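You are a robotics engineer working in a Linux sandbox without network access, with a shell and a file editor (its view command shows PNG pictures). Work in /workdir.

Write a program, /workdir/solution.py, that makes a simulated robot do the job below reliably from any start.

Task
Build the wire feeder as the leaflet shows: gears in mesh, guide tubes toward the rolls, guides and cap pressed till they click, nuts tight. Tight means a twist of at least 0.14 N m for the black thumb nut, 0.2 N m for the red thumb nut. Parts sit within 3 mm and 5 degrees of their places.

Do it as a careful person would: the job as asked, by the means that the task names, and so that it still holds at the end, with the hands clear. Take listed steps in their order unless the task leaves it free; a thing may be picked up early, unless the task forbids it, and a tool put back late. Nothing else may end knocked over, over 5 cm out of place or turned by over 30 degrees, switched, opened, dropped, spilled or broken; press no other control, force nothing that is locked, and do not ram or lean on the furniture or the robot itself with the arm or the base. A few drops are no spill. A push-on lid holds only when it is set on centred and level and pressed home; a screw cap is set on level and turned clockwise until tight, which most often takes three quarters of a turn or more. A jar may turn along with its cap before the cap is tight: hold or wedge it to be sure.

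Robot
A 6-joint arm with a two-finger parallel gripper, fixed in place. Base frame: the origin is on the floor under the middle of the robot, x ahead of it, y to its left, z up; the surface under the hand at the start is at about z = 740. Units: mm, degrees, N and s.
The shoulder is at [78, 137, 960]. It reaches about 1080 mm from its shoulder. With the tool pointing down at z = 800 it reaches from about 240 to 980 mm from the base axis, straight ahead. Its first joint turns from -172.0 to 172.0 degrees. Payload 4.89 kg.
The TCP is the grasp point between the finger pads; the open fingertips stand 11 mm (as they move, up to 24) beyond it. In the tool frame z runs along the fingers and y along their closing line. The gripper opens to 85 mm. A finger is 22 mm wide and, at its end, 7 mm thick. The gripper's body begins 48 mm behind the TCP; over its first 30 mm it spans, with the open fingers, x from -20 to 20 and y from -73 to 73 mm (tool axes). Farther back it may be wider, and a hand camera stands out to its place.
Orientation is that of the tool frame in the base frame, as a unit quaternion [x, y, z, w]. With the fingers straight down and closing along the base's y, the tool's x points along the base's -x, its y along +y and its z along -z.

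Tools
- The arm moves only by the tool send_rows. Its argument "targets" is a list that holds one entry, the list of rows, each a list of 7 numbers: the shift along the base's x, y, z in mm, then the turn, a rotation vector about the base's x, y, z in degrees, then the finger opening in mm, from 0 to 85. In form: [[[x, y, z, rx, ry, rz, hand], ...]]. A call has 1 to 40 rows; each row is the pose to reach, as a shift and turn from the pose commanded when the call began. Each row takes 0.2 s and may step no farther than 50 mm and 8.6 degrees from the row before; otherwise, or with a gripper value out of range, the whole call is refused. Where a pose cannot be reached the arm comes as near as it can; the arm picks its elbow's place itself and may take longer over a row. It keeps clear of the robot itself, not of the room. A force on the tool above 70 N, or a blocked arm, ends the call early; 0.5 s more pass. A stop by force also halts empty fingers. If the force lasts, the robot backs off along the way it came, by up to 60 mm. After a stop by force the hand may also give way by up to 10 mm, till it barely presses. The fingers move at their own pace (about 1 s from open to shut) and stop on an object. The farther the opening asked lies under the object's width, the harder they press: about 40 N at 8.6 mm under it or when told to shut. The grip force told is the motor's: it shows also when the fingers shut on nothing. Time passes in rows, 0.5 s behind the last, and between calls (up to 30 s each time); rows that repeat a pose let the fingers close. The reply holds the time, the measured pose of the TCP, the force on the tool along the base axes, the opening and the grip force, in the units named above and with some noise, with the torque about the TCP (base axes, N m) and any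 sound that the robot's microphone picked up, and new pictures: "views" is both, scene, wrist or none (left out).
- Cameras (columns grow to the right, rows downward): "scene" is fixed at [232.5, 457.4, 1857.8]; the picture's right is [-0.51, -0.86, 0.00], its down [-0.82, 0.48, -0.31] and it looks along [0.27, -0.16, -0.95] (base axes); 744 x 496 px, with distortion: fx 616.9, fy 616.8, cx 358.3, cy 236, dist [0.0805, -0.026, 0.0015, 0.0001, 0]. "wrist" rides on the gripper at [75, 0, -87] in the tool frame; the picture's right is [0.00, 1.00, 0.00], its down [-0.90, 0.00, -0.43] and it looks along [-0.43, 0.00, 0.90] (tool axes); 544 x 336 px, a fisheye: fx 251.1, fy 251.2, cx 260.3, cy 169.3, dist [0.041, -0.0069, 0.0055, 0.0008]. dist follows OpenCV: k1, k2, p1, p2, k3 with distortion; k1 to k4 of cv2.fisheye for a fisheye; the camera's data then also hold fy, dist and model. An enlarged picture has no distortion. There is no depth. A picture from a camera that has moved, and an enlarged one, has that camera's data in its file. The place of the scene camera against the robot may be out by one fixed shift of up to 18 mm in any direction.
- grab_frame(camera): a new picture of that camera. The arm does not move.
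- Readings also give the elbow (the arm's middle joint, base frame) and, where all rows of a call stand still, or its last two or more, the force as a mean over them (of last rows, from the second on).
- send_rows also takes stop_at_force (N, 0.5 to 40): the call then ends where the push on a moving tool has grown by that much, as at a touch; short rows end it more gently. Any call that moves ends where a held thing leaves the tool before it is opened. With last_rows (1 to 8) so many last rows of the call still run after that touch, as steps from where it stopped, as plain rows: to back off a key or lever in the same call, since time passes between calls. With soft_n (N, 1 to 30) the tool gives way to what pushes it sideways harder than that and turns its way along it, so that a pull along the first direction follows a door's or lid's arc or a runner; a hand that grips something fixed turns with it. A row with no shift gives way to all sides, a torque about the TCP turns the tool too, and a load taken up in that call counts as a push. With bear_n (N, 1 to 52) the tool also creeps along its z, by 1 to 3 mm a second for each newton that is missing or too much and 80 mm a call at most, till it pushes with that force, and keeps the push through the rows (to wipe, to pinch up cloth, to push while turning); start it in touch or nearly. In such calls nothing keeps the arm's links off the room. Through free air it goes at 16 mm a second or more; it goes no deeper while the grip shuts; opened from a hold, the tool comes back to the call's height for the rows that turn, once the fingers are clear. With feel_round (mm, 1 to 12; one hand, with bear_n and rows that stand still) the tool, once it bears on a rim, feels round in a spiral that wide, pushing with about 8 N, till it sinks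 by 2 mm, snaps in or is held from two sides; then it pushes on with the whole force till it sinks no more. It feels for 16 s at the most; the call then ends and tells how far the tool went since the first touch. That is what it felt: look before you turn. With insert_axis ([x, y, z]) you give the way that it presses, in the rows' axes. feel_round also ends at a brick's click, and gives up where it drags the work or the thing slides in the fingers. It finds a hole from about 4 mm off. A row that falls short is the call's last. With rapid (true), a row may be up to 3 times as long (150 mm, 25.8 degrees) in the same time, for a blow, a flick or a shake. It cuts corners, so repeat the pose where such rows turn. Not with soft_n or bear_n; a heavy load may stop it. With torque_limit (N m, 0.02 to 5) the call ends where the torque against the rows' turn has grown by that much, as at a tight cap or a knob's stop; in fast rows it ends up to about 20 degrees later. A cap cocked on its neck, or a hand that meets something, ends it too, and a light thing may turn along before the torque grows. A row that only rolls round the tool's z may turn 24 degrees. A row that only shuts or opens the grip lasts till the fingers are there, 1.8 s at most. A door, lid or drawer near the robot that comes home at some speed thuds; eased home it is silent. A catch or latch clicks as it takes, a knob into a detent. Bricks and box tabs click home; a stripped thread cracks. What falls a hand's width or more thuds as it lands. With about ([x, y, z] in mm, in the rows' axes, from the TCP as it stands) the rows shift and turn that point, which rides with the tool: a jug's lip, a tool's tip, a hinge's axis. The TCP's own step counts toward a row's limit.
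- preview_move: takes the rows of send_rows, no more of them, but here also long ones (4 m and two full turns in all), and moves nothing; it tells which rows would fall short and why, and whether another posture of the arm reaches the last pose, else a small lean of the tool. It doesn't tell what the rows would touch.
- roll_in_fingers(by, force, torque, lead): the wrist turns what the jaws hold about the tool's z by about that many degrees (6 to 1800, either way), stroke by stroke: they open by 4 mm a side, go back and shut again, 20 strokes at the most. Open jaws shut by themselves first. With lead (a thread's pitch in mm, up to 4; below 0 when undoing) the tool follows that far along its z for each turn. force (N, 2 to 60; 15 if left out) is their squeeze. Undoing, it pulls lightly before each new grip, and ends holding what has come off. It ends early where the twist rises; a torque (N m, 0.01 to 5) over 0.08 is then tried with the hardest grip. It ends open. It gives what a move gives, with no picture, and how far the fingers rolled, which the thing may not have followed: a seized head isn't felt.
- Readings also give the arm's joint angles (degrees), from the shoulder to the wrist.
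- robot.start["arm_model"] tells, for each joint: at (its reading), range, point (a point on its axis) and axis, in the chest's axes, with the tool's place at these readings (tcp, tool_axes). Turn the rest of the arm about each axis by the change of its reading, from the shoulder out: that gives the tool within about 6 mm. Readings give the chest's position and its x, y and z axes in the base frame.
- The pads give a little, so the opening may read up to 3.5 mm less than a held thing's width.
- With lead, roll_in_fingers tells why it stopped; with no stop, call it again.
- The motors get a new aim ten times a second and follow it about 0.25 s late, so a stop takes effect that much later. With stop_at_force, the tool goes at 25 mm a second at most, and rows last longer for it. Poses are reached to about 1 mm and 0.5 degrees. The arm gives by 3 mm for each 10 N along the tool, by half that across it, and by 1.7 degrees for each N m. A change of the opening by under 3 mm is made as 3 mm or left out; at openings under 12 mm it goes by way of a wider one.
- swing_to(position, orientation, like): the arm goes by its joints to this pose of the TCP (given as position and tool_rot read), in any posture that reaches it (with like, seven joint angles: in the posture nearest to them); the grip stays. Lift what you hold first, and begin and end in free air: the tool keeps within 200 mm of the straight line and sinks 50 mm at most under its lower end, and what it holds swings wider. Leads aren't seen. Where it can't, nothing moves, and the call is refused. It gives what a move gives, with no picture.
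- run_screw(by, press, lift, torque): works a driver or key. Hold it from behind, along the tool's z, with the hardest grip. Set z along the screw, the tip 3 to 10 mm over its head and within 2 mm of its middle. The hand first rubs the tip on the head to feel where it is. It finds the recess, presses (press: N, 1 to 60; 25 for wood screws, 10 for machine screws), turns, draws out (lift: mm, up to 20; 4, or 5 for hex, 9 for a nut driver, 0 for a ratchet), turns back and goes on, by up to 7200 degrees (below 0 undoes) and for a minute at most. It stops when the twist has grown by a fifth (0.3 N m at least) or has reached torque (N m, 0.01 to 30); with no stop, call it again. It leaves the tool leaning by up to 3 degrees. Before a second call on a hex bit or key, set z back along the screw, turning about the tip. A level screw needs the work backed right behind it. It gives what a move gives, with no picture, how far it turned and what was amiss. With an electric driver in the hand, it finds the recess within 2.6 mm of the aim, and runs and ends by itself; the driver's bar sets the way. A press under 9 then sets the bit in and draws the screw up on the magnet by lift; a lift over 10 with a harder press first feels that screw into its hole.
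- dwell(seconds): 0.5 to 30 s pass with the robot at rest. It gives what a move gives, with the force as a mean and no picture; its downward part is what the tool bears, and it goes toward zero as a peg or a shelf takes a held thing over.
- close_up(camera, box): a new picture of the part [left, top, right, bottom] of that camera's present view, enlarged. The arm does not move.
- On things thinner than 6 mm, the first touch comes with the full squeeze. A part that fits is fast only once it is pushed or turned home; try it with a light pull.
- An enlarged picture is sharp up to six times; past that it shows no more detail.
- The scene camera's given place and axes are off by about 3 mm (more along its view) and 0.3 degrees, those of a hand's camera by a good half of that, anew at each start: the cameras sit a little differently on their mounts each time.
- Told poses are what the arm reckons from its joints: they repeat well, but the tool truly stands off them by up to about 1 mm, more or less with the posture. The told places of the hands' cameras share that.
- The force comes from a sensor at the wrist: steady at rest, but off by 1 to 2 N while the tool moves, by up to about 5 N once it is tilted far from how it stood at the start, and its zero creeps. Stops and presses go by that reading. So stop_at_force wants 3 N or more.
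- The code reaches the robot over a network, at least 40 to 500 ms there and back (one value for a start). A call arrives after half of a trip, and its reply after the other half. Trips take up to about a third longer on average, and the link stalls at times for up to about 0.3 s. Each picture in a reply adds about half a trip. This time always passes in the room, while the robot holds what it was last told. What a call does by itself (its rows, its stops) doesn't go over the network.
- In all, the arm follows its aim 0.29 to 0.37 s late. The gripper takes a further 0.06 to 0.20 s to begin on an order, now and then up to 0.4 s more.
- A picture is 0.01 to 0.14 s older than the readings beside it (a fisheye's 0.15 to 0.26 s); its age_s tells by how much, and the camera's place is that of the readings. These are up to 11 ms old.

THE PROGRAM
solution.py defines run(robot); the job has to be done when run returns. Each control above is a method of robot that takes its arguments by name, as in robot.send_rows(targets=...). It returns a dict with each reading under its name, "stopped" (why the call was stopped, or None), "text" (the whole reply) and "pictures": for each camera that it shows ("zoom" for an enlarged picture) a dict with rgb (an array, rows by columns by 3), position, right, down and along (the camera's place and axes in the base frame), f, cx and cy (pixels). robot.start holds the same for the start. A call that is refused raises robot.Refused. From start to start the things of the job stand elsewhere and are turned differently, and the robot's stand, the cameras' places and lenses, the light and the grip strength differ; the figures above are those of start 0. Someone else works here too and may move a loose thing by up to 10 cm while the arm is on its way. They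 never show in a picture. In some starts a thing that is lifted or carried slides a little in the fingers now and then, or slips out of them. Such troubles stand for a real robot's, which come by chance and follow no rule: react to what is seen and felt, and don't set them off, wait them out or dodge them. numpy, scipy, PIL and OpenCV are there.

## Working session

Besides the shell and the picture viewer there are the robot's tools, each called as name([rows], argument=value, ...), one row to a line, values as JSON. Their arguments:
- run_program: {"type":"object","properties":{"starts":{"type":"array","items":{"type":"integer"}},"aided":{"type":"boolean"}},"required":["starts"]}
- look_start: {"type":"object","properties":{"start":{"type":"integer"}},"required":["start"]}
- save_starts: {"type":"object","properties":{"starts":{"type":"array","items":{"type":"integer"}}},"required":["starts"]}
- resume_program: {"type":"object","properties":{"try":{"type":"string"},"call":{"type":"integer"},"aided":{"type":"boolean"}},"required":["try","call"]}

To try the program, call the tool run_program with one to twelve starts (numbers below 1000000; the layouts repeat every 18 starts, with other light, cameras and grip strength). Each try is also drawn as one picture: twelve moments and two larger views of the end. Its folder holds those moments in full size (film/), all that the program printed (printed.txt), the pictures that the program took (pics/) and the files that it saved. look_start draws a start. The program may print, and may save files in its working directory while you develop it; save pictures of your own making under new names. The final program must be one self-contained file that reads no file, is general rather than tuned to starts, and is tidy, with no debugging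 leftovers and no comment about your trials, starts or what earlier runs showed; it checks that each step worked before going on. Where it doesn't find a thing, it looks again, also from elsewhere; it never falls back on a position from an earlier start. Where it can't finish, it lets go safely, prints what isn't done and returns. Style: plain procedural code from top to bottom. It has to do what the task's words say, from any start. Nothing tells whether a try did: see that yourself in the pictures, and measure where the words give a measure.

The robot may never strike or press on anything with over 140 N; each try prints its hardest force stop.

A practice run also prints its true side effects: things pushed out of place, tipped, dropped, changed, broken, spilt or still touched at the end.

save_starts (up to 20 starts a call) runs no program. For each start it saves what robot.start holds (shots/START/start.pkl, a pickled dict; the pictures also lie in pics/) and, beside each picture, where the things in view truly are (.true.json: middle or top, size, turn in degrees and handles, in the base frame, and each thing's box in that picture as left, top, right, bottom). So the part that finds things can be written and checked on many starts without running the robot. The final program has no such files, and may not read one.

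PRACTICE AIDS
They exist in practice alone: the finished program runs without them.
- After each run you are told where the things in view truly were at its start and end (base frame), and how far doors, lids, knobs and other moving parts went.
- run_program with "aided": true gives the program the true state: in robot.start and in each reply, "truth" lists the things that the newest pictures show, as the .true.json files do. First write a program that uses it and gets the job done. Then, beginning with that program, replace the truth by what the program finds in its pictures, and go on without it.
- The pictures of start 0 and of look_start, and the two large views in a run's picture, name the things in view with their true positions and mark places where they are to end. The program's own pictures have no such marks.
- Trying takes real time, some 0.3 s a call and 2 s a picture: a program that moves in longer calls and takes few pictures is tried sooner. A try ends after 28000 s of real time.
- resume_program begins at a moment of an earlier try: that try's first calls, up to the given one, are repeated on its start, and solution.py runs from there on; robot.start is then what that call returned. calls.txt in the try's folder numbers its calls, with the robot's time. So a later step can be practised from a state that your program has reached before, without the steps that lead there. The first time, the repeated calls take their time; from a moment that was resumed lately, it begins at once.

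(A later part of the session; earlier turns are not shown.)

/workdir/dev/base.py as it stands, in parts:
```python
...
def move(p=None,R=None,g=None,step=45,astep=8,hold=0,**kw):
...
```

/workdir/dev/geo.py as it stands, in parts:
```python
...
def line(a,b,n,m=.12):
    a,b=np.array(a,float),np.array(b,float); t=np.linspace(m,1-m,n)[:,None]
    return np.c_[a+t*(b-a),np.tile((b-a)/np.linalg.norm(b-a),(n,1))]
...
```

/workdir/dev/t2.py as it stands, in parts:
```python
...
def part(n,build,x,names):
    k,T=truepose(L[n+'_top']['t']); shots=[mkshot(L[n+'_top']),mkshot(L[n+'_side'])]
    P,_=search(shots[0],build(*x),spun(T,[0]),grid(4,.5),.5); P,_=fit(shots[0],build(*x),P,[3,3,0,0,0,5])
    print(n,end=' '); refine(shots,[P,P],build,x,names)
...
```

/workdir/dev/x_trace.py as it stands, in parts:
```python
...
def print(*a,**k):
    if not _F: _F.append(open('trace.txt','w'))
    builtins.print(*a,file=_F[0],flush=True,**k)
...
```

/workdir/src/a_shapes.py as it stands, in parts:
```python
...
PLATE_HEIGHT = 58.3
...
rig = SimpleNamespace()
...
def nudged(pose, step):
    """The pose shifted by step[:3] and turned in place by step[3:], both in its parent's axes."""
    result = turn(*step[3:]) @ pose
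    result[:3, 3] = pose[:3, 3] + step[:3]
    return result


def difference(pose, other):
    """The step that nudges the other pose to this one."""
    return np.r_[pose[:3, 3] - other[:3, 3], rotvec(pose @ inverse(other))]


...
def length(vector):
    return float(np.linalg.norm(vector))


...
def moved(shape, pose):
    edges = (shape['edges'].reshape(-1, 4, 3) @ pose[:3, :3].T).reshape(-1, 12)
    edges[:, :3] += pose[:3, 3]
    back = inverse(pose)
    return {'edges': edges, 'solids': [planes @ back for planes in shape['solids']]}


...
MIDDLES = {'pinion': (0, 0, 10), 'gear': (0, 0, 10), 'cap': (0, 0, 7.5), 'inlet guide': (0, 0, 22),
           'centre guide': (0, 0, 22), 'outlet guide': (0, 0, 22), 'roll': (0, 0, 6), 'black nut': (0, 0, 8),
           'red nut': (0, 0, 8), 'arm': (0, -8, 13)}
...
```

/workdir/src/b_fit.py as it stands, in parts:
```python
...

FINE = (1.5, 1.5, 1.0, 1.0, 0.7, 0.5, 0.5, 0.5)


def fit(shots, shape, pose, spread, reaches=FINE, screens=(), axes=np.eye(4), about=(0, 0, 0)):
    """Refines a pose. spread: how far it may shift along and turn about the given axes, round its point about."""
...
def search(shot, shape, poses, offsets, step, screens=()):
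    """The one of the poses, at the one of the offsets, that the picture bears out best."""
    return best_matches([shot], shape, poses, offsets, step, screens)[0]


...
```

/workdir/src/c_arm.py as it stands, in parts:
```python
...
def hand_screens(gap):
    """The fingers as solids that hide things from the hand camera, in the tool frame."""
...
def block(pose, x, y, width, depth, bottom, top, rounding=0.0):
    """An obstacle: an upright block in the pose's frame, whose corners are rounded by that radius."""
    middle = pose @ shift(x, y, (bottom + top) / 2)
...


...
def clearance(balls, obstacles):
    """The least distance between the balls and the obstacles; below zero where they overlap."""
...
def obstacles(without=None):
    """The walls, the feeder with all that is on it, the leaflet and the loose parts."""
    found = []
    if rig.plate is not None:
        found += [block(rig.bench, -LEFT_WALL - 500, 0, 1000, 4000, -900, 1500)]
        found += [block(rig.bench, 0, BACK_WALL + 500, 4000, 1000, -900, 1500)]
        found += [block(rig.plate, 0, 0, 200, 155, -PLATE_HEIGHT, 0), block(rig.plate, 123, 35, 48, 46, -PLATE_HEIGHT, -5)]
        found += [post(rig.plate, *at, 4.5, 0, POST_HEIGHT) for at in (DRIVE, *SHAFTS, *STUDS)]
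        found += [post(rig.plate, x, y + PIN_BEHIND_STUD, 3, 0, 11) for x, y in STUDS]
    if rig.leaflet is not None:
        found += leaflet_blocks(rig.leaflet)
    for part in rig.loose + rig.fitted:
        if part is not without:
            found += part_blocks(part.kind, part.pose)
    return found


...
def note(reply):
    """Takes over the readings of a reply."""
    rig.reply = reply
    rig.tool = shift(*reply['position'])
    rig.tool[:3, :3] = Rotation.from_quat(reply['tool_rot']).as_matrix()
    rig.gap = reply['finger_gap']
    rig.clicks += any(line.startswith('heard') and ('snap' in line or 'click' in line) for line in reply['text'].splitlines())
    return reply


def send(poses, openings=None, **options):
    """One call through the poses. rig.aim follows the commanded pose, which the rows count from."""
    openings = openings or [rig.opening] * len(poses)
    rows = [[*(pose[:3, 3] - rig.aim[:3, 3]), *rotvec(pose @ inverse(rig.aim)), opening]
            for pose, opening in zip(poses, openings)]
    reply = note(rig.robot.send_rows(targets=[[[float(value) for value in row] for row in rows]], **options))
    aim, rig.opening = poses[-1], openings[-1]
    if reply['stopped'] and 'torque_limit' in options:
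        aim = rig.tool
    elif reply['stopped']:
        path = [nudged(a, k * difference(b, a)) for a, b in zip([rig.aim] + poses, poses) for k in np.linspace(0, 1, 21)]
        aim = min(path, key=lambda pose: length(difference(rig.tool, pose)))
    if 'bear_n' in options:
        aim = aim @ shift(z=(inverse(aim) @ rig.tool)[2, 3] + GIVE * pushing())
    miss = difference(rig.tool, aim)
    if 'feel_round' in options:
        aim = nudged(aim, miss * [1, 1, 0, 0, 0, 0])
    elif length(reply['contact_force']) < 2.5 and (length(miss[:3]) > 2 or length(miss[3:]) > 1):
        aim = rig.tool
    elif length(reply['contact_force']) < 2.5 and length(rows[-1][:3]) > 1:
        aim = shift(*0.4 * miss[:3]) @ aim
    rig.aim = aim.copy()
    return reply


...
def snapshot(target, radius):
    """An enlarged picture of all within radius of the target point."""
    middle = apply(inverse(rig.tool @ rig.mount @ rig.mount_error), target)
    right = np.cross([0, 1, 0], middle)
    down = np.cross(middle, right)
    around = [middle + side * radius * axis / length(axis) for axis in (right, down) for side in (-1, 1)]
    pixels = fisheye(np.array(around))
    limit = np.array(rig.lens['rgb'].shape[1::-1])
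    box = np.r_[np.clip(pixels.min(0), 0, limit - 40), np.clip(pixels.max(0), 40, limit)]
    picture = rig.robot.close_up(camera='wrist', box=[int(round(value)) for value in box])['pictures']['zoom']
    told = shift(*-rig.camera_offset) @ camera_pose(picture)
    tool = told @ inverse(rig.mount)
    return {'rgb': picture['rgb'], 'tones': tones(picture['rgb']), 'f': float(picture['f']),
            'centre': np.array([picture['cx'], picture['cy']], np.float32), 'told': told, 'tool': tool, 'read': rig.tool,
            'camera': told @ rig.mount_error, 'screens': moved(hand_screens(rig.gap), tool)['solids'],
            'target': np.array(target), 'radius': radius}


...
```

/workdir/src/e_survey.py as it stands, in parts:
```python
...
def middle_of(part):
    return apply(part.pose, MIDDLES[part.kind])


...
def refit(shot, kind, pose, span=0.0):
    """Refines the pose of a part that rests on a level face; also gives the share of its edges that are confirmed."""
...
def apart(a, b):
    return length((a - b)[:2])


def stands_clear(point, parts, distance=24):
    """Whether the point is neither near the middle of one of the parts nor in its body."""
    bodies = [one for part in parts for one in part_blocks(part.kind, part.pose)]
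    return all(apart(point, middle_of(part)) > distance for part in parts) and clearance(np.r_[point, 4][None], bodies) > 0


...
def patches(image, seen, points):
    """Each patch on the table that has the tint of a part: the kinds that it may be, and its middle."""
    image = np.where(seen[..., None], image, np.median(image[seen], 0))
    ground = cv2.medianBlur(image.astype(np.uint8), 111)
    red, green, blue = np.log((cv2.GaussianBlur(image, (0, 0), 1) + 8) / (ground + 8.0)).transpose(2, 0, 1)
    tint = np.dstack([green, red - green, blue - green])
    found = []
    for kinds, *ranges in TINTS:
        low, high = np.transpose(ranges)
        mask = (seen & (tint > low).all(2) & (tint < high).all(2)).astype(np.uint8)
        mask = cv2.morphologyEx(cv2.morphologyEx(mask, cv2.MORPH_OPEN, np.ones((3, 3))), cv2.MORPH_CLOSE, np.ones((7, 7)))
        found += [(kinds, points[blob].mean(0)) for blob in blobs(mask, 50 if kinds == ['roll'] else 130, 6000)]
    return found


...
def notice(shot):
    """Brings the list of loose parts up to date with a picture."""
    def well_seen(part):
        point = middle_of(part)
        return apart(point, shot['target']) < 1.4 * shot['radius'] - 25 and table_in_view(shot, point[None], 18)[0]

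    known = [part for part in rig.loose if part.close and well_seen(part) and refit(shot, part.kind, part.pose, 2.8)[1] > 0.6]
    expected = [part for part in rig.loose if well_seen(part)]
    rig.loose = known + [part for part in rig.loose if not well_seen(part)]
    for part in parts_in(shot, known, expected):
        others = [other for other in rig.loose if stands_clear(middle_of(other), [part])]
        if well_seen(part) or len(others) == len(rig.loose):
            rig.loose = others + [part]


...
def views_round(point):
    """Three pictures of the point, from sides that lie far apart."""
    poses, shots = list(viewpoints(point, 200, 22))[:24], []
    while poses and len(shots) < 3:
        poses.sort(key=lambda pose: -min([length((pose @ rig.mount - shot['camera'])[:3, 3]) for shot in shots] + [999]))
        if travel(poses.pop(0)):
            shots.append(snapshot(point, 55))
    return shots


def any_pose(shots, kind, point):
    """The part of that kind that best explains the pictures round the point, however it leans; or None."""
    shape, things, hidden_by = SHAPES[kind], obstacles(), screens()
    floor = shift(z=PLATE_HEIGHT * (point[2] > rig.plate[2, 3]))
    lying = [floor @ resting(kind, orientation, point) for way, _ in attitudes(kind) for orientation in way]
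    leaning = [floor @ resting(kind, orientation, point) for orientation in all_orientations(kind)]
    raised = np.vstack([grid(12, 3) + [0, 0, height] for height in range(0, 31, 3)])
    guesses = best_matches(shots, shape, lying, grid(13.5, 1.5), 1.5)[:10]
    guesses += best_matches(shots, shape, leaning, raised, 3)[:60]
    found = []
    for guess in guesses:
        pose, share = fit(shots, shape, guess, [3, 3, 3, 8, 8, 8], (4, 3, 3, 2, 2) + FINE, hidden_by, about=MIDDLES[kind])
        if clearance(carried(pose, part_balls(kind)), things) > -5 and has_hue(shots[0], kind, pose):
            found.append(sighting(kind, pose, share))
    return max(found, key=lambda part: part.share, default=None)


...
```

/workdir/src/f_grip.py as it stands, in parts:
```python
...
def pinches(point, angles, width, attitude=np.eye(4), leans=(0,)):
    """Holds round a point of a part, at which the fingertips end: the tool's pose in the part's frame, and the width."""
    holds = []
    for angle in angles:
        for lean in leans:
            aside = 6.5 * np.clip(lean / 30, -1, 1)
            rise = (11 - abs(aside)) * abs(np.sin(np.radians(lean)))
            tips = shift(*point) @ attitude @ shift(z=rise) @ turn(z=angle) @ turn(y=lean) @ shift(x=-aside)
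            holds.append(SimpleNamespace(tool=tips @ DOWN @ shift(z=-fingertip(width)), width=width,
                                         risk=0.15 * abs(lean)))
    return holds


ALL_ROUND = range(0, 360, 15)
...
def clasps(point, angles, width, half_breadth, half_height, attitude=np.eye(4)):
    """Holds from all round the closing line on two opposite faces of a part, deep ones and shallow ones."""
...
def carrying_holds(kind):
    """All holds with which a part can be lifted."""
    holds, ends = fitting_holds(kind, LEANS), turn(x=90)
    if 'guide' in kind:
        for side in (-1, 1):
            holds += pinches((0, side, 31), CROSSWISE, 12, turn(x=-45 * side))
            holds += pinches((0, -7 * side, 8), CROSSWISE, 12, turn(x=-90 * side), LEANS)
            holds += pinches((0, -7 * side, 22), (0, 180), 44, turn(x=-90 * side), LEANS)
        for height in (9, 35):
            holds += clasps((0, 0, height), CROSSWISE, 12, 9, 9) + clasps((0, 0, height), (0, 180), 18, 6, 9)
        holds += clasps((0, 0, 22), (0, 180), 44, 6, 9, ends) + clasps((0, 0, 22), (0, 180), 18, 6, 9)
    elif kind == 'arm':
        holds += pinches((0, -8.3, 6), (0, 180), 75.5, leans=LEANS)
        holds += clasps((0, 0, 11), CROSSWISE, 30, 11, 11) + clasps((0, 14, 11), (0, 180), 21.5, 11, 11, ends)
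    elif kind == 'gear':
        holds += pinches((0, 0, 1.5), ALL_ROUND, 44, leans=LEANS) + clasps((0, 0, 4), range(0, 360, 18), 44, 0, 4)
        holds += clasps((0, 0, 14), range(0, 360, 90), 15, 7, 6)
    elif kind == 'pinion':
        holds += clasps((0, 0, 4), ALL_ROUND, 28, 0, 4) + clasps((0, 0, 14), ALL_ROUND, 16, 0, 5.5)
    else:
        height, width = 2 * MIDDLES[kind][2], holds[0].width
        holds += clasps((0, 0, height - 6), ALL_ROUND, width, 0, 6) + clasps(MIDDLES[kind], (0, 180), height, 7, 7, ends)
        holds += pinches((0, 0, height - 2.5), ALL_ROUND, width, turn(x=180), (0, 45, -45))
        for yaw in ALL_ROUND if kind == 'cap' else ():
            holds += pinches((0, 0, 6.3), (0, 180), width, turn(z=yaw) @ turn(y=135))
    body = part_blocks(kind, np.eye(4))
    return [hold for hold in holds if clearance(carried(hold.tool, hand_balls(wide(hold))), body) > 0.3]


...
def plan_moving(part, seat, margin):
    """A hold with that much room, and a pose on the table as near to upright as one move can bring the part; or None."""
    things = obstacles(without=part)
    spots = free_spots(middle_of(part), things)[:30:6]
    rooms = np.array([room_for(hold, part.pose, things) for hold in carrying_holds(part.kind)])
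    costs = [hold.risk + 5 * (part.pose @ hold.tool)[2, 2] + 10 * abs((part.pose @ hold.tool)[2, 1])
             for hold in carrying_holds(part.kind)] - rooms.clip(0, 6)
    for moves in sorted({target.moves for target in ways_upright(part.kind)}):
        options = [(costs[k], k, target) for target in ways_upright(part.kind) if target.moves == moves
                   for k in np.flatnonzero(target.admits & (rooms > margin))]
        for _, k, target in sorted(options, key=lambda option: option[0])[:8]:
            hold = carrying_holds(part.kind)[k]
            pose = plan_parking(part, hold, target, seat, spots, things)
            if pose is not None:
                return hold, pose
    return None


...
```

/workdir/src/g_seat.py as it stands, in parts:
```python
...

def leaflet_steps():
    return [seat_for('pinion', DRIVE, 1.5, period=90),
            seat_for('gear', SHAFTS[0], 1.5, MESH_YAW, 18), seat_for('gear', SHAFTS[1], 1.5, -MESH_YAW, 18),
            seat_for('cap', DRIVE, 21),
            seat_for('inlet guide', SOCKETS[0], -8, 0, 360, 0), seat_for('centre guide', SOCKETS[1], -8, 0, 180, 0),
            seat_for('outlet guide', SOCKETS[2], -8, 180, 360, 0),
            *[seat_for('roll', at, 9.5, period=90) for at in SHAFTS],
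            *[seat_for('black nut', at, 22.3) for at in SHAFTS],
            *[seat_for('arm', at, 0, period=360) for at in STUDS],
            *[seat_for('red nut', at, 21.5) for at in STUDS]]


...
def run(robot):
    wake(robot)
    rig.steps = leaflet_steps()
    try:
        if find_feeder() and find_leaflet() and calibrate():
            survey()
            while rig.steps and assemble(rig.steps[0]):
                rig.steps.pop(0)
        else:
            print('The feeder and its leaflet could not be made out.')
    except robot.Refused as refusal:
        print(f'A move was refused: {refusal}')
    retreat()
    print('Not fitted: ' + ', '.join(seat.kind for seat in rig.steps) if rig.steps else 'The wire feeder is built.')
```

```bash
cd /workdir && cat > dev/sub.py <<'EOF'
def sub(path, old, new):
    s=open(path).read()
    assert s.count(old)==1, (path, old, s.count(old))
    open(path,'w').write(s.replace(old,new))
def doc(path, name, text):
    import re
    s=open(path).read()
    m=re.search(r'^def '+name+r'\(.*\):\n',s,re.M)
    open(path,'w').write(s[:m.end()]+'    """'+text+'"""\n'+s[m.end():])
EOF
python3 - <<'EOF'
import sys; sys.path.insert(0,'dev')
from sub import *
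sub('src/c_arm.py','''        found += [block(rig.plate, 0, 0, 200, 155, -PLATE_HEIGHT, 0), block(rig.plate, 123, 35, 48, 46, -PLATE_HEIGHT, -5)]
''','''        found += [block(rig.plate, 0, 0, 200, 155, -PLATE_HEIGHT, 0)]
        found += [block(rig.plate, 123, 35, 48, 46, -PLATE_HEIGHT, -5)]
''')
sub('src/c_arm.py','''    rig.clicks += any(line.startswith('heard') and ('snap' in line or 'click' in line) for line in reply['text'].splitlines())
''','''    sounds = [line for line in reply['text'].splitlines() if line.startswith('heard')]
    rig.clicks += any('snap' in sound or 'click' in sound for sound in sounds)
''')
sub('src/c_arm.py','''        path = [nudged(a, k * difference(b, a)) for a, b in zip([rig.aim] + poses, poses) for k in np.linspace(0, 1, 21)]
''','''        legs = zip([rig.aim] + poses, poses)
        path = [nudged(a, k * difference(b, a)) for a, b in legs for k in np.linspace(0, 1, 21)]
''')
sub('src/c_arm.py','''            'centre': np.array([picture['cx'], picture['cy']], np.float32), 'told': told, 'tool': tool, 'read': rig.tool,
            'camera': told @ rig.mount_error, 'screens': moved(hand_screens(rig.gap), tool)['solids'],
            'target': np.array(target), 'radius': radius}
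''','''            'centre': np.array([picture['cx'], picture['cy']], np.float32), 'told': told, 'tool': tool,
            'read': rig.tool, 'camera': told @ rig.mount_error, 'screens': moved(hand_screens(rig.gap), tool)['solids'],
            'target': np.array(target), 'radius': radius}
''')
sub('src/e_survey.py','''    return all(apart(point, middle_of(part)) > distance for part in parts) and clearance(np.r_[point, 4][None], bodies) > 0
''','''    outside = clearance(np.r_[point, 4][None], bodies) > 0
    return outside and all(apart(point, middle_of(part)) > distance for part in parts)
''')
sub('src/e_survey.py','''        mask = cv2.morphologyEx(cv2.morphologyEx(mask, cv2.MORPH_OPEN, np.ones((3, 3))), cv2.MORPH_CLOSE, np.ones((7, 7)))
''','''        mask = cv2.morphologyEx(mask, cv2.MORPH_OPEN, np.ones((3, 3)))
        mask = cv2.morphologyEx(mask, cv2.MORPH_CLOSE, np.ones((7, 7)))
''')
sub('src/e_survey.py','''    known = [part for part in rig.loose if part.close and well_seen(part) and refit(shot, part.kind, part.pose, 2.8)[1] > 0.6]
    expected = [part for part in rig.loose if well_seen(part)]
''','''    expected = [part for part in rig.loose if well_seen(part)]
    known = [part for part in expected if part.close and refit(shot, part.kind, part.pose, 2.8)[1] > 0.6]
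''')
sub('src/e_survey.py','''        poses.sort(key=lambda pose: -min([length((pose @ rig.mount - shot['camera'])[:3, 3]) for shot in shots] + [999]))
''','''        eyes = [shot['camera'] for shot in shots]
        poses.sort(key=lambda pose: -min((length((pose @ rig.mount - eye)[:3, 3]) for eye in eyes), default=0))
''')
sub('src/e_survey.py','''    for guess in guesses:
        pose, share = fit(shots, shape, guess, [3, 3, 3, 8, 8, 8], (4, 3, 3, 2, 2) + FINE, hidden_by, about=MIDDLES[kind])
''','''    for guess in guesses:
        pose, share = fit(shots, shape, guess, [3, 3, 3, 8, 8, 8], COARSE + FINE, hidden_by, about=MIDDLES[kind])
''')
sub('src/b_fit.py','''FINE = (1.5, 1.5, 1.0, 1.0, 0.7, 0.5, 0.5, 0.5)
''','''COARSE, FINE = (4, 3, 3, 2, 2), (1.5, 1.5, 1.0, 1.0, 0.7, 0.5, 0.5, 0.5)  # reaches, round by round
''')
sub('src/f_grip.py','''"""Holds round a point of a part, at which the fingertips end: the tool's pose in the part's frame, and the width."""''','''"""Holds whose fingertips end round a point of a part: the tool's pose in the part's frame, and the width."""''')
sub('src/f_grip.py','''        holds += clasps((0, 0, height - 6), ALL_ROUND, width, 0, 6) + clasps(MIDDLES[kind], (0, 180), height, 7, 7, ends)
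''','''        holds += clasps((0, 0, height - 6), ALL_ROUND, width, 0, 6)
        holds += clasps(MIDDLES[kind], (0, 180), height, 7, 7, ends)
''')
sub('src/f_grip.py','''"""A hold with that much room, and a pose on the table as near to upright as one move can bring the part; or None."""''','''"""A hold with that much room, and a pose on the table as near to upright as one move brings the part; or None."""''')
A='src/a_shapes.py'
doc(A,'teeth','The outline of a toothed wheel.')
doc(A,'toothed','The toothed disc of a wheel, with the outline of its bore.')
doc(A,'tube',"A guide's tube, from start to end along its x.")
C='src/c_arm.py'
doc(C,'part_blocks','A part as obstacles.')
doc(C,'part_balls','Balls that outline a part, in its frame.')
doc(C,'glide','Goes straight to the goal, and rests there for that many rows.')
doc(C,'wake','Sets up what is known before the first move.')
doc('src/d_look.py','find_feeder','Looks over the table till the plate of the feeder shows.')
doc('src/d_look.py','blobs','The masks of the connected patches whose areas lie between least and most.')
doc('src/g_seat.py','leaflet_steps','The seats, in the order of the leaflet.')
EOF
python3 dev/build.py && awk 'length>120{print FILENAME": "FNR": "length}' src/*.py; python3 dev/build.py dev/x_trace.py dev/x_main.py; python3 -c "import solution"; cat dev/odd.sh; python3 - <<'EOF'
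done=[0,1,3,4,6,7,8,9,11,12,13,14,15,16,17,19,20,21,23,25,28,30,33,37,38,40,41,43,46,49,51,52,54,57,59,60,62,63,65,66,68,71,72]
import collections,glob
print(sorted(collections.Counter(int(r.split('start')[1])%18 for r in glob.glob('/workdir/runs/03[35]*')).items()))
print(sorted(int(r.split('start')[1])%18 for r in glob.glob('/workdir/runs/035*')))
EOF
```

```text
for d in "$@"; do echo "== $d"; grep -E "leant|TRAVEL FAILED|BAD|slipped|-> False|press_from|feel_round|heard: (pop|crack|thud)|blocked|Not fitted|refused" $d/trace.txt | cut -c1-${W:-150}; done
[(0, 2), (1, 1), (2, 1), (3, 2), (4, 1), (5, 2), (6, 1), (7, 1), (8, 2), (9, 1), (10, 1), (11, 1), (12, 1), (13, 1), (14, 1), (15, 1), (16, 3), (17, 1)]
[0, 3, 5, 6, 8, 9, 11, 12, 14, 16, 16, 17]
```

run_program(starts=[73,74,75,76,77,79,80,82,83,85,87,90])

```text
start 73: the program ran to its end; ended at 1256 s after 486 calls; force stops 0; side effects: none; picture: runs/036_start73/film.png
truly, at the start (base frame, mm): black pinion middle [643.0, 808.0, 750.0], turned 61.0 degrees; cream gear middle [777.0, 628.0, 750.0], turned 138.0 degrees; steel feed roll middle [494.0, 298.0, 746.0], turned 168.0 degrees; green pressure arm middle [735.0, 94.0, 753.0], turned 8.0 degrees; cream gear middle [627.0, 533.0, 750.0], turned -78.0 degrees; steel feed roll middle [411.0, 115.0, 746.0], turned -103.0 degrees; green pressure arm middle [691.0, -86.0, 753.0], turned 152.0 degrees; black thumb nut middle [770.0, -3.0, 748.0], turned 175.0 degrees; red thumb nut middle [680.0, 79.0, 748.0], turned 18.0 degrees; black thumb nut middle [468.0, -9.0, 748.0], turned 33.0 degrees; red thumb nut middle [496.0, 110.0, 748.0], turned -51.0 degrees; white inlet guide middle [467.0, 675.0, 749.0], turned -5.0 degrees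; blue centre guide middle [540.0, 538.0, 749.0], turned -76.0 degrees; brass outlet guide middle [511.0, 741.0, 749.0], turned -27.0 degrees; yellow shaft cap middle [750.0, 368.0, 747.0], turned -15.0 degrees
truly, at the end (base frame, mm): black pinion middle [580.0, 315.0, 810.0], turned 90.0 degrees; cream gear middle [593.0, 285.0, 810.0], turned 117.0 degrees; steel feed roll middle [593.0, 345.0, 814.0], turned -136.0 degrees; green pressure arm middle [650.0, 285.0, 811.0], turned -90.0 degrees; cream gear middle [593.0, 345.0, 810.0], turned -46.0 degrees; steel feed roll middle [593.0, 285.0, 814.0], turned -63.0 degrees; green pressure arm middle [650.0, 345.0, 811.0], turned -90.0 degrees; black thumb nut middle [593.0, 345.0, 829.0], turned 103.0 degrees; red thumb nut middle [658.0, 345.0, 828.0], turned -99.0 degrees; black thumb nut middle [593.0, 285.0, 829.0], turned 23.0 degrees; red thumb nut middle [658.0, 285.0, 828.0], turned 170.0 degrees; white inlet guide middle [612.0, 382.0, 812.0], turned -91.0 degrees; blue centre guide middle [612.0, 315.0, 812.0], turned -90.0 degrees; brass outlet guide middle [612.0, 248.0, 812.0], turned -90.0 degrees; yellow shaft cap middle [580.0, 315.0, 827.0], turned -15.0 degrees; wire feeder body middle [624.0, 292.0, 783.0], turned -90.0 degrees
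fitted 15 dropped set()

start 74: the program ran to its end; ended at 1245 s after 494 calls; force stops 0; side effects: none; picture: runs/036_start74/film.png
truly, at the start (base frame, mm): black pinion middle [515.0, 766.0, 750.0], turned 141.0 degrees; cream gear middle [565.0, 566.0, 750.0], turned -160.0 degrees; steel feed roll middle [871.0, -58.0, 746.0], turned 40.0 degrees; green pressure arm middle [663.0, -242.0, 753.0], turned 19.0 degrees; cream gear middle [652.0, 521.0, 750.0], turned 178.0 degrees; steel feed roll middle [695.0, 57.0, 746.0], turned -147.0 degrees; green pressure arm middle [469.0, -160.0, 753.0], turned 146.0 degrees; black thumb nut middle [653.0, -98.0, 748.0], turned -133.0 degrees; red thumb nut middle [712.0, -81.0, 748.0], turned 63.0 degrees; black thumb nut middle [736.0, -15.0, 748.0], turned 13.0 degrees; red thumb nut middle [603.0, 13.0, 748.0], turned 169.0 degrees; white inlet guide middle [534.0, 147.0, 749.0], turned 173.0 degrees; blue centre guide middle [796.0, 415.0, 749.0], turned 91.0 degrees; brass outlet guide middle [802.0, 602.0, 749.0], turned 48.0 degrees; yellow shaft cap middle [632.0, 456.0, 747.0], turned 3.0 degrees
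truly, at the end (base frame, mm): black pinion middle [630.0, 265.0, 810.0], turned 92.0 degrees; cream gear middle [643.0, 235.0, 810.0], turned 136.0 degrees; steel feed roll middle [643.0, 234.0, 814.0], turned 46.0 degrees; green pressure arm middle [700.0, 235.0, 811.0], turned -90.0 degrees; cream gear middle [643.0, 295.0, 810.0], turned 152.0 degrees; steel feed roll middle [643.0, 295.0, 814.0], turned -118.0 degrees; green pressure arm middle [700.0, 295.0, 811.0], turned -90.0 degrees; black thumb nut middle [643.0, 235.0, 829.0], turned -160.0 degrees; red thumb nut middle [708.0, 295.0, 828.0], turned -59.0 degrees; black thumb nut middle [643.0, 295.0, 829.0], turned -57.0 degrees; red thumb nut middle [708.0, 235.0, 828.0], turned 36.0 degrees; white inlet guide middle [661.0, 332.0, 812.0], turned -91.0 degrees; blue centre guide middle [662.0, 265.0, 812.0], turned -90.0 degrees; brass outlet guide middle [662.0, 198.0, 812.0], turned -90.0 degrees; yellow shaft cap middle [630.0, 265.0, 827.0], turned -6.0 degrees; wire feeder body middle [674.0, 242.0, 783.0], turned -90.0 degrees
fitted 15 dropped {'roll'}

start 75: the program ran to its end; ended at 1297 s after 516 calls; force stops 0; side effects: none; picture: runs/036_start75/film.png
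truly, at the start (base frame, mm): black pinion middle [917.0, 149.0, 750.0], turned 148.0 degrees; cream gear middle [768.0, 10.0, 750.0], turned 37.0 degrees; steel feed roll middle [802.0, -654.0, 746.0], turned 13.0 degrees; green pressure arm middle [738.0, -399.0, 753.0], turned 31.0 degrees; cream gear middle [800.0, 130.0, 750.0], turned -81.0 degrees; steel feed roll middle [887.0, -383.0, 746.0], turned -10.0 degrees; green pressure arm middle [527.0, -315.0, 753.0], turned -173.0 degrees; black thumb nut middle [602.0, -326.0, 748.0], turned -24.0 degrees; red thumb nut middle [685.0, -512.0, 748.0], turned -69.0 degrees; black thumb nut middle [557.0, -610.0, 748.0], turned -23.0 degrees; red thumb nut middle [627.0, -428.0, 748.0], turned 157.0 degrees; white inlet guide middle [803.0, 212.0, 749.0], turned -173.0 degrees; blue centre guide middle [620.0, 224.0, 749.0], turned 171.0 degrees; brass outlet guide middle [691.0, 133.0, 749.0], turned 164.0 degrees; yellow shaft cap middle [778.0, 341.0, 747.0], turned -8.0 degrees
truly, at the end (base frame, mm): black pinion middle [681.0, -185.0, 810.0], turned 90.0 degrees; cream gear middle [693.0, -155.0, 810.0], turned -10.0 degrees; steel feed roll middle [693.0, -155.0, 814.0], turned -10.0 degrees; green pressure arm middle [750.0, -215.0, 811.0], turned -90.0 degrees; cream gear middle [693.0, -215.0, 810.0], turned -134.0 degrees; steel feed roll middle [694.0, -214.0, 814.0], turned -44.0 degrees; green pressure arm middle [750.0, -155.0, 811.0], turned -90.0 degrees; black thumb nut middle [693.0, -155.0, 829.0], turned 36.0 degrees; red thumb nut middle [758.0, -155.0, 828.0], turned 158.0 degrees; black thumb nut middle [693.0, -215.0, 829.0], turned -80.0 degrees; red thumb nut middle [758.0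, -215.0, 828.0], turned 19.0 degrees; white inlet guide middle [712.0, -118.0, 812.0], turned -91.0 degrees; blue centre guide middle [712.0, -185.0, 812.0], turned 90.0 degrees; brass outlet guide middle [712.0, -252.0, 812.0], turned -90.0 degrees; yellow shaft cap middle [681.0, -185.0, 827.0], turned -52.0 degrees; wire feeder body middle [725.0, -208.0, 783.0], turned -90.0 degrees
fitted 15 dropped {'inlet guide'}

start 76: the program ran to its end; ended at 1120 s after 457 calls; force stops 0; side effects: none; picture: runs/036_start76/film.png
truly, at the start (base frame, mm): black pinion middle [857.0, 245.0, 750.0], turned 176.0 degrees; cream gear middle [571.0, -84.0, 750.0], turned -52.0 degrees; steel feed roll middle [672.0, -393.0, 746.0], turned -56.0 degrees; green pressure arm middle [684.0, -496.0, 753.0], turned -140.0 degrees; cream gear middle [613.0, 340.0, 750.0], turned 33.0 degrees; steel feed roll middle [783.0, -302.0, 746.0], turned -149.0 degrees; green pressure arm middle [505.0, -186.0, 753.0], turned 169.0 degrees; black thumb nut middle [697.0, -313.0, 748.0], turned 71.0 degrees; red thumb nut middle [899.0, -288.0, 748.0], turned 143.0 degrees; black thumb nut middle [836.0, -364.0, 748.0], turned -131.0 degrees; red thumb nut middle [768.0, -464.0, 748.0], turned 178.0 degrees; white inlet guide middle [789.0, 130.0, 749.0], turned 165.0 degrees; blue centre guide middle [542.0, 103.0, 749.0], turned 101.0 degrees; brass outlet guide middle [738.0, 194.0, 749.0], turned 87.0 degrees; yellow shaft cap middle [577.0, -10.0, 747.0], turned 6.0 degrees
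truly, at the end (base frame, mm): black pinion middle [680.0, -85.0, 810.0], turned 90.0 degrees; cream gear middle [693.0, -55.0, 810.0], turned -47.0 degrees; steel feed roll middle [693.0, -114.0, 814.0], turned -43.0 degrees; green pressure arm middle [750.0, -114.0, 811.0], turned -92.0 degrees; cream gear middle [693.0, -115.0, 810.0], turned -43.0 degrees; steel feed roll middle [694.0, -55.0, 814.0], turned -137.0 degrees; green pressure arm middle [750.0, -55.0, 811.0], turned -90.0 degrees; black thumb nut middle [693.0, -55.0, 829.0], turned 137.0 degrees; red thumb nut middle [758.0, -55.0, 828.0], turned 6.0 degrees; black thumb nut middle [693.0, -115.0, 829.0], turned 158.0 degrees; red thumb nut middle [758.0, -115.0, 828.0], turned 53.0 degrees; white inlet guide middle [712.0, -18.0, 812.0], turned -91.0 degrees; blue centre guide middle [712.0, -85.0, 812.0], turned -90.0 degrees; brass outlet guide middle [712.0, -152.0, 812.0], turned -90.0 degrees; yellow shaft cap middle [680.0, -85.0, 827.0], turned -9.0 degrees; wire feeder body middle [724.0, -108.0, 783.0], turned -90.0 degrees
fitted 15 dropped set()

start 77: the program ran to its end; ended at 1210 s after 510 calls; force stops 0; side effects: none; picture: runs/036_start77/film.png
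truly, at the start (base frame, mm): black pinion middle [827.0, 533.0, 750.0], turned -84.0 degrees; cream gear middle [582.0, 492.0, 750.0], turned 156.0 degrees; steel feed roll middle [635.0, -101.0, 746.0], turned -110.0 degrees; green pressure arm middle [600.0, -277.0, 753.0], turned -97.0 degrees; cream gear middle [745.0, 385.0, 750.0], turned 19.0 degrees; steel feed roll middle [408.0, -149.0, 746.0], turned 180.0 degrees; green pressure arm middle [543.0, -166.0, 753.0], turned 90.0 degrees; black thumb nut middle [794.0, -104.0, 748.0], turned 141.0 degrees; red thumb nut middle [464.0, 214.0, 748.0], turned -180.0 degrees; black thumb nut middle [419.0, 0.0, 748.0], turned 3.0 degrees; red thumb nut middle [369.0, -36.0, 748.0], turned 87.0 degrees; white inlet guide middle [532.0, 652.0, 749.0], turned -116.0 degrees; blue centre guide middle [657.0, 540.0, 749.0], turned 116.0 degrees; brass outlet guide middle [710.0, 618.0, 749.0], turned 10.0 degrees; yellow shaft cap middle [686.0, 384.0, 747.0], turned -32.0 degrees; wire feeder body middle [625.0, 192.0, 783.0], turned -90.0 degrees
truly, at the end (base frame, mm): black pinion middle [581.0, 215.0, 810.0], turned -87.0 degrees; cream gear middle [593.0, 185.0, 810.0], turned 135.0 degrees; steel feed roll middle [594.0, 245.0, 814.0], turned -47.0 degrees; green pressure arm middle [651.0, 184.0, 811.0], turned -88.0 degrees; cream gear middle [594.0, 245.0, 810.0], turned 43.0 degrees; steel feed roll middle [593.0, 185.0, 814.0], turned -135.0 degrees; green pressure arm middle [650.0, 245.0, 811.0], turned -90.0 degrees; black thumb nut middle [594.0, 185.0, 829.0], turned 120.0 degrees; red thumb nut middle [658.0, 185.0, 828.0], turned 20.0 degrees; black thumb nut middle [594.0, 245.0, 829.0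], turned -69.0 degrees; red thumb nut middle [658.0, 245.0, 828.0], turned -9.0 degrees; white inlet guide middle [612.0, 282.0, 812.0], turned -92.0 degrees; blue centre guide middle [612.0, 215.0, 812.0], turned 90.0 degrees; brass outlet guide middle [612.0, 148.0, 812.0], turned -89.0 degrees; yellow shaft cap middle [581.0, 215.0, 827.0], turned -46.0 degrees; wire feeder body middle [625.0, 192.0, 783.0], turned -90.0 degrees
fitted 15 dropped set()

start 79: the program ran to its end; ended at 1258 s after 493 calls; force stops 0; side effects: none; picture: runs/036_start79/film.png
truly, at the start (base frame, mm): black pinion middle [506.0, 486.0, 750.0], turned -139.0 degrees; cream gear middle [702.0, 767.0, 750.0], turned 27.0 degrees; steel feed roll middle [593.0, -35.0, 746.0], turned -29.0 degrees; green pressure arm middle [705.0, -44.0, 753.0], turned 15.0 degrees; cream gear middle [814.0, 533.0, 750.0], turned -115.0 degrees; steel feed roll middle [802.0, -76.0, 746.0], turned -81.0 degrees; green pressure arm middle [734.0, 53.0, 753.0], turned 164.0 degrees; black thumb nut middle [904.0, -16.0, 748.0], turned 111.0 degrees; red thumb nut middle [803.0, 33.0, 748.0], turned -6.0 degrees; black thumb nut middle [534.0, 231.0, 748.0], turned -161.0 degrees; red thumb nut middle [935.0, 50.0, 748.0], turned -15.0 degrees; white inlet guide middle [606.0, 402.0, 749.0], turned -97.0 degrees; blue centre guide middle [559.0, 304.0, 749.0], turned -57.0 degrees; brass outlet guide middle [737.0, 510.0, 749.0], turned -122.0 degrees; yellow shaft cap middle [646.0, 559.0, 747.0], turned 137.0 degrees; wire feeder body middle [725.0, 242.0, 783.0], turned -90.0 degrees
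truly, at the end (base frame, mm): black pinion middle [681.0, 265.0, 810.0], turned -179.0 degrees; cream gear middle [693.0, 235.0, 810.0], turned -44.0 degrees; steel feed roll middle [693.0, 295.0, 814.0], turned 43.0 degrees; green pressure arm middle [750.0, 235.0, 811.0], turned -90.0 degrees; cream gear middle [693.0, 295.0, 810.0], turned -137.0 degrees; steel feed roll middle [693.0, 234.0, 814.0], turned -44.0 degrees; green pressure arm middle [750.0, 295.0, 811.0], turned -89.0 degrees; black thumb nut middle [693.0, 235.0, 829.0], turned 88.0 degrees; red thumb nut middle [758.0, 295.0, 828.0], turned 125.0 degrees; black thumb nut middle [693.0, 295.0, 829.0], turned 98.0 degrees; red thumb nut middle [758.0, 235.0, 828.0], turned -143.0 degrees; white inlet guide middle [712.0, 332.0, 812.0], turned -92.0 degrees; blue centre guide middle [712.0, 265.0, 812.0], turned 90.0 degrees; brass outlet guide middle [712.0, 198.0, 812.0], turned -90.0 degrees; yellow shaft cap middle [681.0, 265.0, 827.0], turned 121.0 degrees; wire feeder body middle [725.0, 242.0, 783.0], turned -90.0 degrees
fitted 15 dropped set()

start 80: the program ran to its end; ended at 1263 s after 509 calls; force stops 0; side effects: none; picture: runs/036_start80/film.png
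truly, at the start (base frame, mm): black pinion middle [462.0, 291.0, 750.0], turned -43.0 degrees; cream gear middle [719.0, 631.0, 750.0], turned 40.0 degrees; steel feed roll middle [755.0, 225.0, 746.0], turned 175.0 degrees; green pressure arm middle [436.0, 181.0, 753.0], turned 53.0 degrees; cream gear middle [549.0, 438.0, 750.0], turned -85.0 degrees; steel feed roll middle [439.0, -142.0, 746.0], turned 119.0 degrees; green pressure arm middle [744.0, 98.0, 753.0], turned 166.0 degrees; black thumb nut middle [628.0, -259.0, 748.0], turned 145.0 degrees; red thumb nut middle [529.0, -218.0, 748.0], turned -70.0 degrees; black thumb nut middle [812.0, -72.0, 748.0], turned 134.0 degrees; red thumb nut middle [573.0, -47.0, 748.0], turned 28.0 degrees; white inlet guide middle [684.0, 450.0, 749.0], turned 147.0 degrees; blue centre guide middle [623.0, 418.0, 749.0], turned 180.0 degrees; brass outlet guide middle [430.0, 638.0, 749.0], turned 176.0 degrees; yellow shaft cap middle [416.0, 430.0, 747.0], turned -96.0 degrees; wire feeder body middle [625.0, 242.0, 783.0], turned -90.0 degrees
truly, at the end (base frame, mm): black pinion middle [581.0, 264.0, 810.0], turned -1.0 degrees; cream gear middle [593.0, 234.0, 810.0], turned 28.0 degrees; steel feed roll middle [593.0, 294.0, 814.0], turned -100.0 degrees; green pressure arm middle [650.0, 295.0, 811.0], turned -91.0 degrees; cream gear middle [593.0, 294.0, 810.0], turned -100.0 degrees; steel feed roll middle [593.0, 234.0, 814.0], turned -152.0 degrees; green pressure arm middle [650.0, 235.0, 811.0], turned -90.0 degrees; black thumb nut middle [593.0, 235.0, 829.0], turned 134.0 degrees; red thumb nut middle [658.0, 235.0, 828.0], turned 171.0 degrees; black thumb nut middle [593.0, 295.0, 829.0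], turned 61.0 degrees; red thumb nut middle [658.0, 295.0, 828.0], turned -106.0 degrees; white inlet guide middle [612.0, 332.0, 812.0], turned -91.0 degrees; blue centre guide middle [612.0, 265.0, 812.0], turned 90.0 degrees; brass outlet guide middle [612.0, 198.0, 812.0], turned -90.0 degrees; yellow shaft cap middle [580.0, 265.0, 827.0], turned -112.0 degrees; wire feeder body middle [624.0, 242.0, 783.0], turned -90.0 degrees
fitted 15 dropped {'arm'}

start 82: the program ran to its end; ended at 1158 s after 476 calls; force stops 0; side effects: none; picture: runs/036_start82/film.png
truly, at the start (base frame, mm): black pinion middle [835.0, 133.0, 750.0], turned -65.0 degrees; cream gear middle [722.0, 496.0, 750.0], turned 139.0 degrees; steel feed roll middle [544.0, -165.0, 746.0], turned -167.0 degrees; green pressure arm middle [723.0, -105.0, 753.0], turned -76.0 degrees; cream gear middle [608.0, 569.0, 750.0], turned 144.0 degrees; steel feed roll middle [617.0, -83.0, 746.0], turned 116.0 degrees; green pressure arm middle [630.0, -260.0, 753.0], turned -66.0 degrees; black thumb nut middle [666.0, -18.0, 748.0], turned -74.0 degrees; red thumb nut middle [809.0, -313.0, 748.0], turned 99.0 degrees; black thumb nut middle [560.0, -2.0, 748.0], turned -120.0 degrees; red thumb nut middle [917.0, -54.0, 748.0], turned -102.0 degrees; white inlet guide middle [853.0, 603.0, 749.0], turned -29.0 degrees; blue centre guide middle [584.0, 415.0, 749.0], turned 158.0 degrees; brass outlet guide middle [685.0, 348.0, 749.0], turned -48.0 degrees; yellow shaft cap middle [756.0, 372.0, 747.0], turned 39.0 degrees
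truly, at the end (base frame, mm): black pinion middle [681.0, 165.0, 810.0], turned 0.0 degrees; cream gear middle [693.0, 195.0, 810.0], turned 134.0 degrees; steel feed roll middle [693.0, 135.0, 814.0], turned -152.0 degrees; green pressure arm middle [750.0, 195.0, 811.0], turned -90.0 degrees; cream gear middle [693.0, 135.0, 810.0], turned 118.0 degrees; steel feed roll middle [693.0, 195.0, 814.0], turned 134.0 degrees; green pressure arm middle [750.0, 135.0, 811.0], turned -90.0 degrees; black thumb nut middle [693.0, 195.0, 829.0], turned -148.0 degrees; red thumb nut middle [758.0, 135.0, 828.0], turned -23.0 degrees; black thumb nut middle [693.0, 135.0, 829.0], turned 170.0 degrees; red thumb nut middle [758.0, 195.0, 828.0], turned 153.0 degrees; white inlet guide middle [712.0, 232.0, 812.0], turned -91.0 degrees; blue centre guide middle [712.0, 165.0, 812.0], turned 90.0 degrees; brass outlet guide middle [712.0, 98.0, 812.0], turned -91.0 degrees; yellow shaft cap middle [680.0, 165.0, 827.0], turned 26.0 degrees; wire feeder body middle [724.0, 142.0, 783.0], turned -90.0 degrees
fitted 15 dropped set()

start 83: the program ran to its end; ended at 1181 s after 452 calls; force stops 0; side effects: none; picture: runs/036_start83/film.png
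truly, at the start (base frame, mm): black pinion middle [497.0, 139.0, 750.0], turned 148.0 degrees; cream gear middle [508.0, 550.0, 750.0], turned 9.0 degrees; steel feed roll middle [557.0, -77.0, 746.0], turned 48.0 degrees; green pressure arm middle [726.0, 34.0, 753.0], turned 7.0 degrees; cream gear middle [448.0, 227.0, 750.0], turned -108.0 degrees; steel feed roll middle [632.0, -275.0, 746.0], turned 90.0 degrees; green pressure arm middle [668.0, -137.0, 753.0], turned -13.0 degrees; black thumb nut middle [649.0, 89.0, 748.0], turned -3.0 degrees; red thumb nut middle [488.0, -136.0, 748.0], turned -81.0 degrees; black thumb nut middle [842.0, 64.0, 748.0], turned -91.0 degrees; red thumb nut middle [476.0, -79.0, 748.0], turned -108.0 degrees; white inlet guide middle [698.0, 616.0, 749.0], turned 45.0 degrees; blue centre guide middle [643.0, 440.0, 749.0], turned 161.0 degrees; brass outlet guide middle [532.0, 757.0, 749.0], turned -21.0 degrees; yellow shaft cap middle [672.0, 678.0, 747.0], turned -111.0 degrees; wire feeder body middle [625.0, 242.0, 783.0], turned -90.0 degrees
truly, at the end (base frame, mm): black pinion middle [580.0, 265.0, 810.0], turned -176.0 degrees; cream gear middle [593.0, 235.0, 810.0], turned -44.0 degrees; steel feed roll middle [593.0, 294.0, 814.0], turned 151.0 degrees; green pressure arm middle [650.0, 295.0, 811.0], turned -89.0 degrees; cream gear middle [593.0, 295.0, 810.0], turned -119.0 degrees; steel feed roll middle [593.0, 234.0, 814.0], turned 136.0 degrees; green pressure arm middle [650.0, 235.0, 811.0], turned -90.0 degrees; black thumb nut middle [593.0, 295.0, 829.0], turned -106.0 degrees; red thumb nut middle [658.0, 235.0, 828.0], turned 164.0 degrees; black thumb nut middle [593.0, 235.0, 829.0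], turned -132.0 degrees; red thumb nut middle [658.0, 295.0, 828.0], turned 142.0 degrees; white inlet guide middle [612.0, 332.0, 812.0], turned -91.0 degrees; blue centre guide middle [612.0, 265.0, 812.0], turned 90.0 degrees; brass outlet guide middle [612.0, 198.0, 812.0], turned -90.0 degrees; yellow shaft cap middle [580.0, 265.0, 827.0], turned -125.0 degrees; wire feeder body middle [624.0, 242.0, 783.0], turned -90.0 degrees
fitted 15 dropped set()

start 85: the program ran to its end; ended at 1142 s after 461 calls; force stops 0; side effects: none; picture: runs/036_start85/film.png
truly, at the start (base frame, mm): black pinion middle [801.0, 217.0, 750.0], turned -119.0 degrees; cream gear middle [585.0, 648.0, 750.0], turned -147.0 degrees; steel feed roll middle [863.0, -105.0, 746.0], turned 131.0 degrees; green pressure arm middle [659.0, 39.0, 753.0], turned -113.0 degrees; cream gear middle [667.0, 656.0, 750.0], turned -90.0 degrees; steel feed roll middle [546.0, -47.0, 746.0], turned 132.0 degrees; green pressure arm middle [567.0, -139.0, 753.0], turned -117.0 degrees; black thumb nut middle [615.0, -233.0, 748.0], turned 124.0 degrees; red thumb nut middle [532.0, 14.0, 748.0], turned -159.0 degrees; black thumb nut middle [863.0, 34.0, 748.0], turned -5.0 degrees; red thumb nut middle [564.0, 70.0, 748.0], turned -77.0 degrees; white inlet guide middle [721.0, 478.0, 749.0], turned 58.0 degrees; blue centre guide middle [632.0, 526.0, 749.0], turned 49.0 degrees; brass outlet guide middle [512.0, 458.0, 749.0], turned 89.0 degrees; yellow shaft cap middle [785.0, 646.0, 747.0], turned 77.0 degrees
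truly, at the end (base frame, mm): black pinion middle [630.0, 265.0, 810.0], turned -90.0 degrees; cream gear middle [643.0, 235.0, 810.0], turned 136.0 degrees; steel feed roll middle [643.0, 235.0, 814.0], turned 136.0 degrees; green pressure arm middle [700.0, 295.0, 811.0], turned -90.0 degrees; cream gear middle [643.0, 295.0, 810.0], turned -118.0 degrees; steel feed roll middle [643.0, 295.0, 814.0], turned 153.0 degrees; green pressure arm middle [700.0, 235.0, 811.0], turned -89.0 degrees; black thumb nut middle [643.0, 295.0, 829.0], turned 84.0 degrees; red thumb nut middle [708.0, 295.0, 828.0], turned 81.0 degrees; black thumb nut middle [643.0, 235.0, 829.0], turned -43.0 degrees; red thumb nut middle [708.0, 235.0, 828.0], turned 139.0 degrees; white inlet guide middle [662.0, 332.0, 812.0], turned -91.0 degrees; blue centre guide middle [662.0, 265.0, 812.0], turned 91.0 degrees; brass outlet guide middle [662.0, 198.0, 812.0], turned -90.0 degrees; yellow shaft cap middle [630.0, 265.0, 827.0], turned 77.0 degrees; wire feeder body middle [674.0, 242.0, 783.0], turned -90.0 degrees
fitted 15 dropped set()

start 87: the program ran to its end; ended at 1237 s after 493 calls; force stops 0; side effects: none; picture: runs/036_start87/film.png
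truly, at the start (base frame, mm): black pinion middle [410.0, 467.0, 750.0], turned -67.0 degrees; cream gear middle [697.0, 421.0, 750.0], turned -169.0 degrees; steel feed roll middle [747.0, 136.0, 746.0], turned -160.0 degrees; green pressure arm middle [682.0, -149.0, 753.0], turned 114.0 degrees; cream gear middle [621.0, 533.0, 750.0], turned 48.0 degrees; steel feed roll middle [492.0, 285.0, 746.0], turned 24.0 degrees; green pressure arm middle [700.0, -45.0, 753.0], turned 69.0 degrees; black thumb nut middle [579.0, 18.0, 748.0], turned -131.0 degrees; red thumb nut middle [481.0, 61.0, 748.0], turned -168.0 degrees; black thumb nut middle [647.0, 33.0, 748.0], turned 150.0 degrees; red thumb nut middle [480.0, -179.0, 748.0], turned 176.0 degrees; white inlet guide middle [760.0, 352.0, 749.0], turned 66.0 degrees; blue centre guide middle [591.0, 606.0, 749.0], turned 165.0 degrees; brass outlet guide middle [792.0, 419.0, 749.0], turned 91.0 degrees; yellow shaft cap middle [540.0, 361.0, 747.0], turned 148.0 degrees; wire feeder body middle [625.0, 192.0, 783.0], turned -90.0 degrees
truly, at the end (base frame, mm): black pinion middle [580.0, 215.0, 810.0], turned -90.0 degrees; cream gear middle [593.0, 245.0, 810.0], turned -136.0 degrees; steel feed roll middle [593.0, 246.0, 814.0], turned 134.0 degrees; green pressure arm middle [649.0, 185.0, 811.0], turned -90.0 degrees; cream gear middle [593.0, 185.0, 810.0], turned 28.0 degrees; steel feed roll middle [592.0, 186.0, 814.0], turned -62.0 degrees; green pressure arm middle [649.0, 245.0, 811.0], turned -89.0 degrees; black thumb nut middle [593.0, 185.0, 829.0], turned -19.0 degrees; red thumb nut middle [658.0, 245.0, 828.0], turned 49.0 degrees; black thumb nut middle [593.0, 245.0, 829.0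], turned 65.0 degrees; red thumb nut middle [658.0, 185.0, 828.0], turned 76.0 degrees; white inlet guide middle [611.0, 282.0, 812.0], turned -92.0 degrees; blue centre guide middle [612.0, 215.0, 812.0], turned 90.0 degrees; brass outlet guide middle [612.0, 148.0, 812.0], turned -90.0 degrees; yellow shaft cap middle [580.0, 215.0, 827.0], turned 132.0 degrees; wire feeder body middle [624.0, 192.0, 783.0], turned -90.0 degrees
fitted 15 dropped set()

start 90: the program ran to its end; ended at 1324 s after 558 calls; force stops 0; side effects: none; picture: runs/036_start90/film.png
truly, at the start (base frame, mm): black pinion middle [804.0, 604.0, 750.0], turned 52.0 degrees; cream gear middle [620.0, 616.0, 750.0], turned -106.0 degrees; steel feed roll middle [608.0, -204.0, 746.0], turned -121.0 degrees; green pressure arm middle [421.0, 332.0, 753.0], turned 131.0 degrees; cream gear middle [738.0, 672.0, 750.0], turned 175.0 degrees; steel feed roll middle [709.0, 233.0, 746.0], turned 50.0 degrees; green pressure arm middle [461.0, -26.0, 753.0], turned -45.0 degrees; black thumb nut middle [615.0, 40.0, 748.0], turned 142.0 degrees; red thumb nut middle [536.0, 123.0, 748.0], turned 148.0 degrees; black thumb nut middle [541.0, -76.0, 748.0], turned 150.0 degrees; red thumb nut middle [420.0, 86.0, 748.0], turned 170.0 degrees; white inlet guide middle [433.0, 441.0, 749.0], turned 125.0 degrees; blue centre guide middle [459.0, 692.0, 749.0], turned -159.0 degrees; brass outlet guide middle [596.0, 489.0, 749.0], turned 119.0 degrees; yellow shaft cap middle [521.0, 460.0, 747.0], turned -13.0 degrees
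truly, at the end (base frame, mm): black pinion middle [530.0, 315.0, 810.0], turned 90.0 degrees; cream gear middle [543.0, 345.0, 810.0], turned -136.0 degrees; steel feed roll middle [543.0, 285.0, 814.0], turned -44.0 degrees; green pressure arm middle [600.0, 285.0, 811.0], turned -90.0 degrees; cream gear middle [543.0, 285.0, 810.0], turned 136.0 degrees; steel feed roll middle [543.0, 345.0, 814.0], turned 134.0 degrees; green pressure arm middle [600.0, 345.0, 811.0], turned -90.0 degrees; black thumb nut middle [543.0, 345.0, 829.0], turned 73.0 degrees; red thumb nut middle [608.0, 345.0, 828.0], turned 15.0 degrees; black thumb nut middle [543.0, 285.0, 829.0], turned 142.0 degrees; red thumb nut middle [608.0, 285.0, 828.0], turned 30.0 degrees; white inlet guide middle [562.0, 382.0, 812.0], turned -91.0 degrees; blue centre guide middle [562.0, 315.0, 812.0], turned 90.0 degrees; brass outlet guide middle [562.0, 248.0, 812.0], turned -90.0 degrees; yellow shaft cap middle [530.0, 315.0, 827.0], turned -28.0 degrees; wire feeder body middle [574.0, 292.0, 783.0], turned -90.0 degrees
fitted 15 dropped {'outlet guide'}
```

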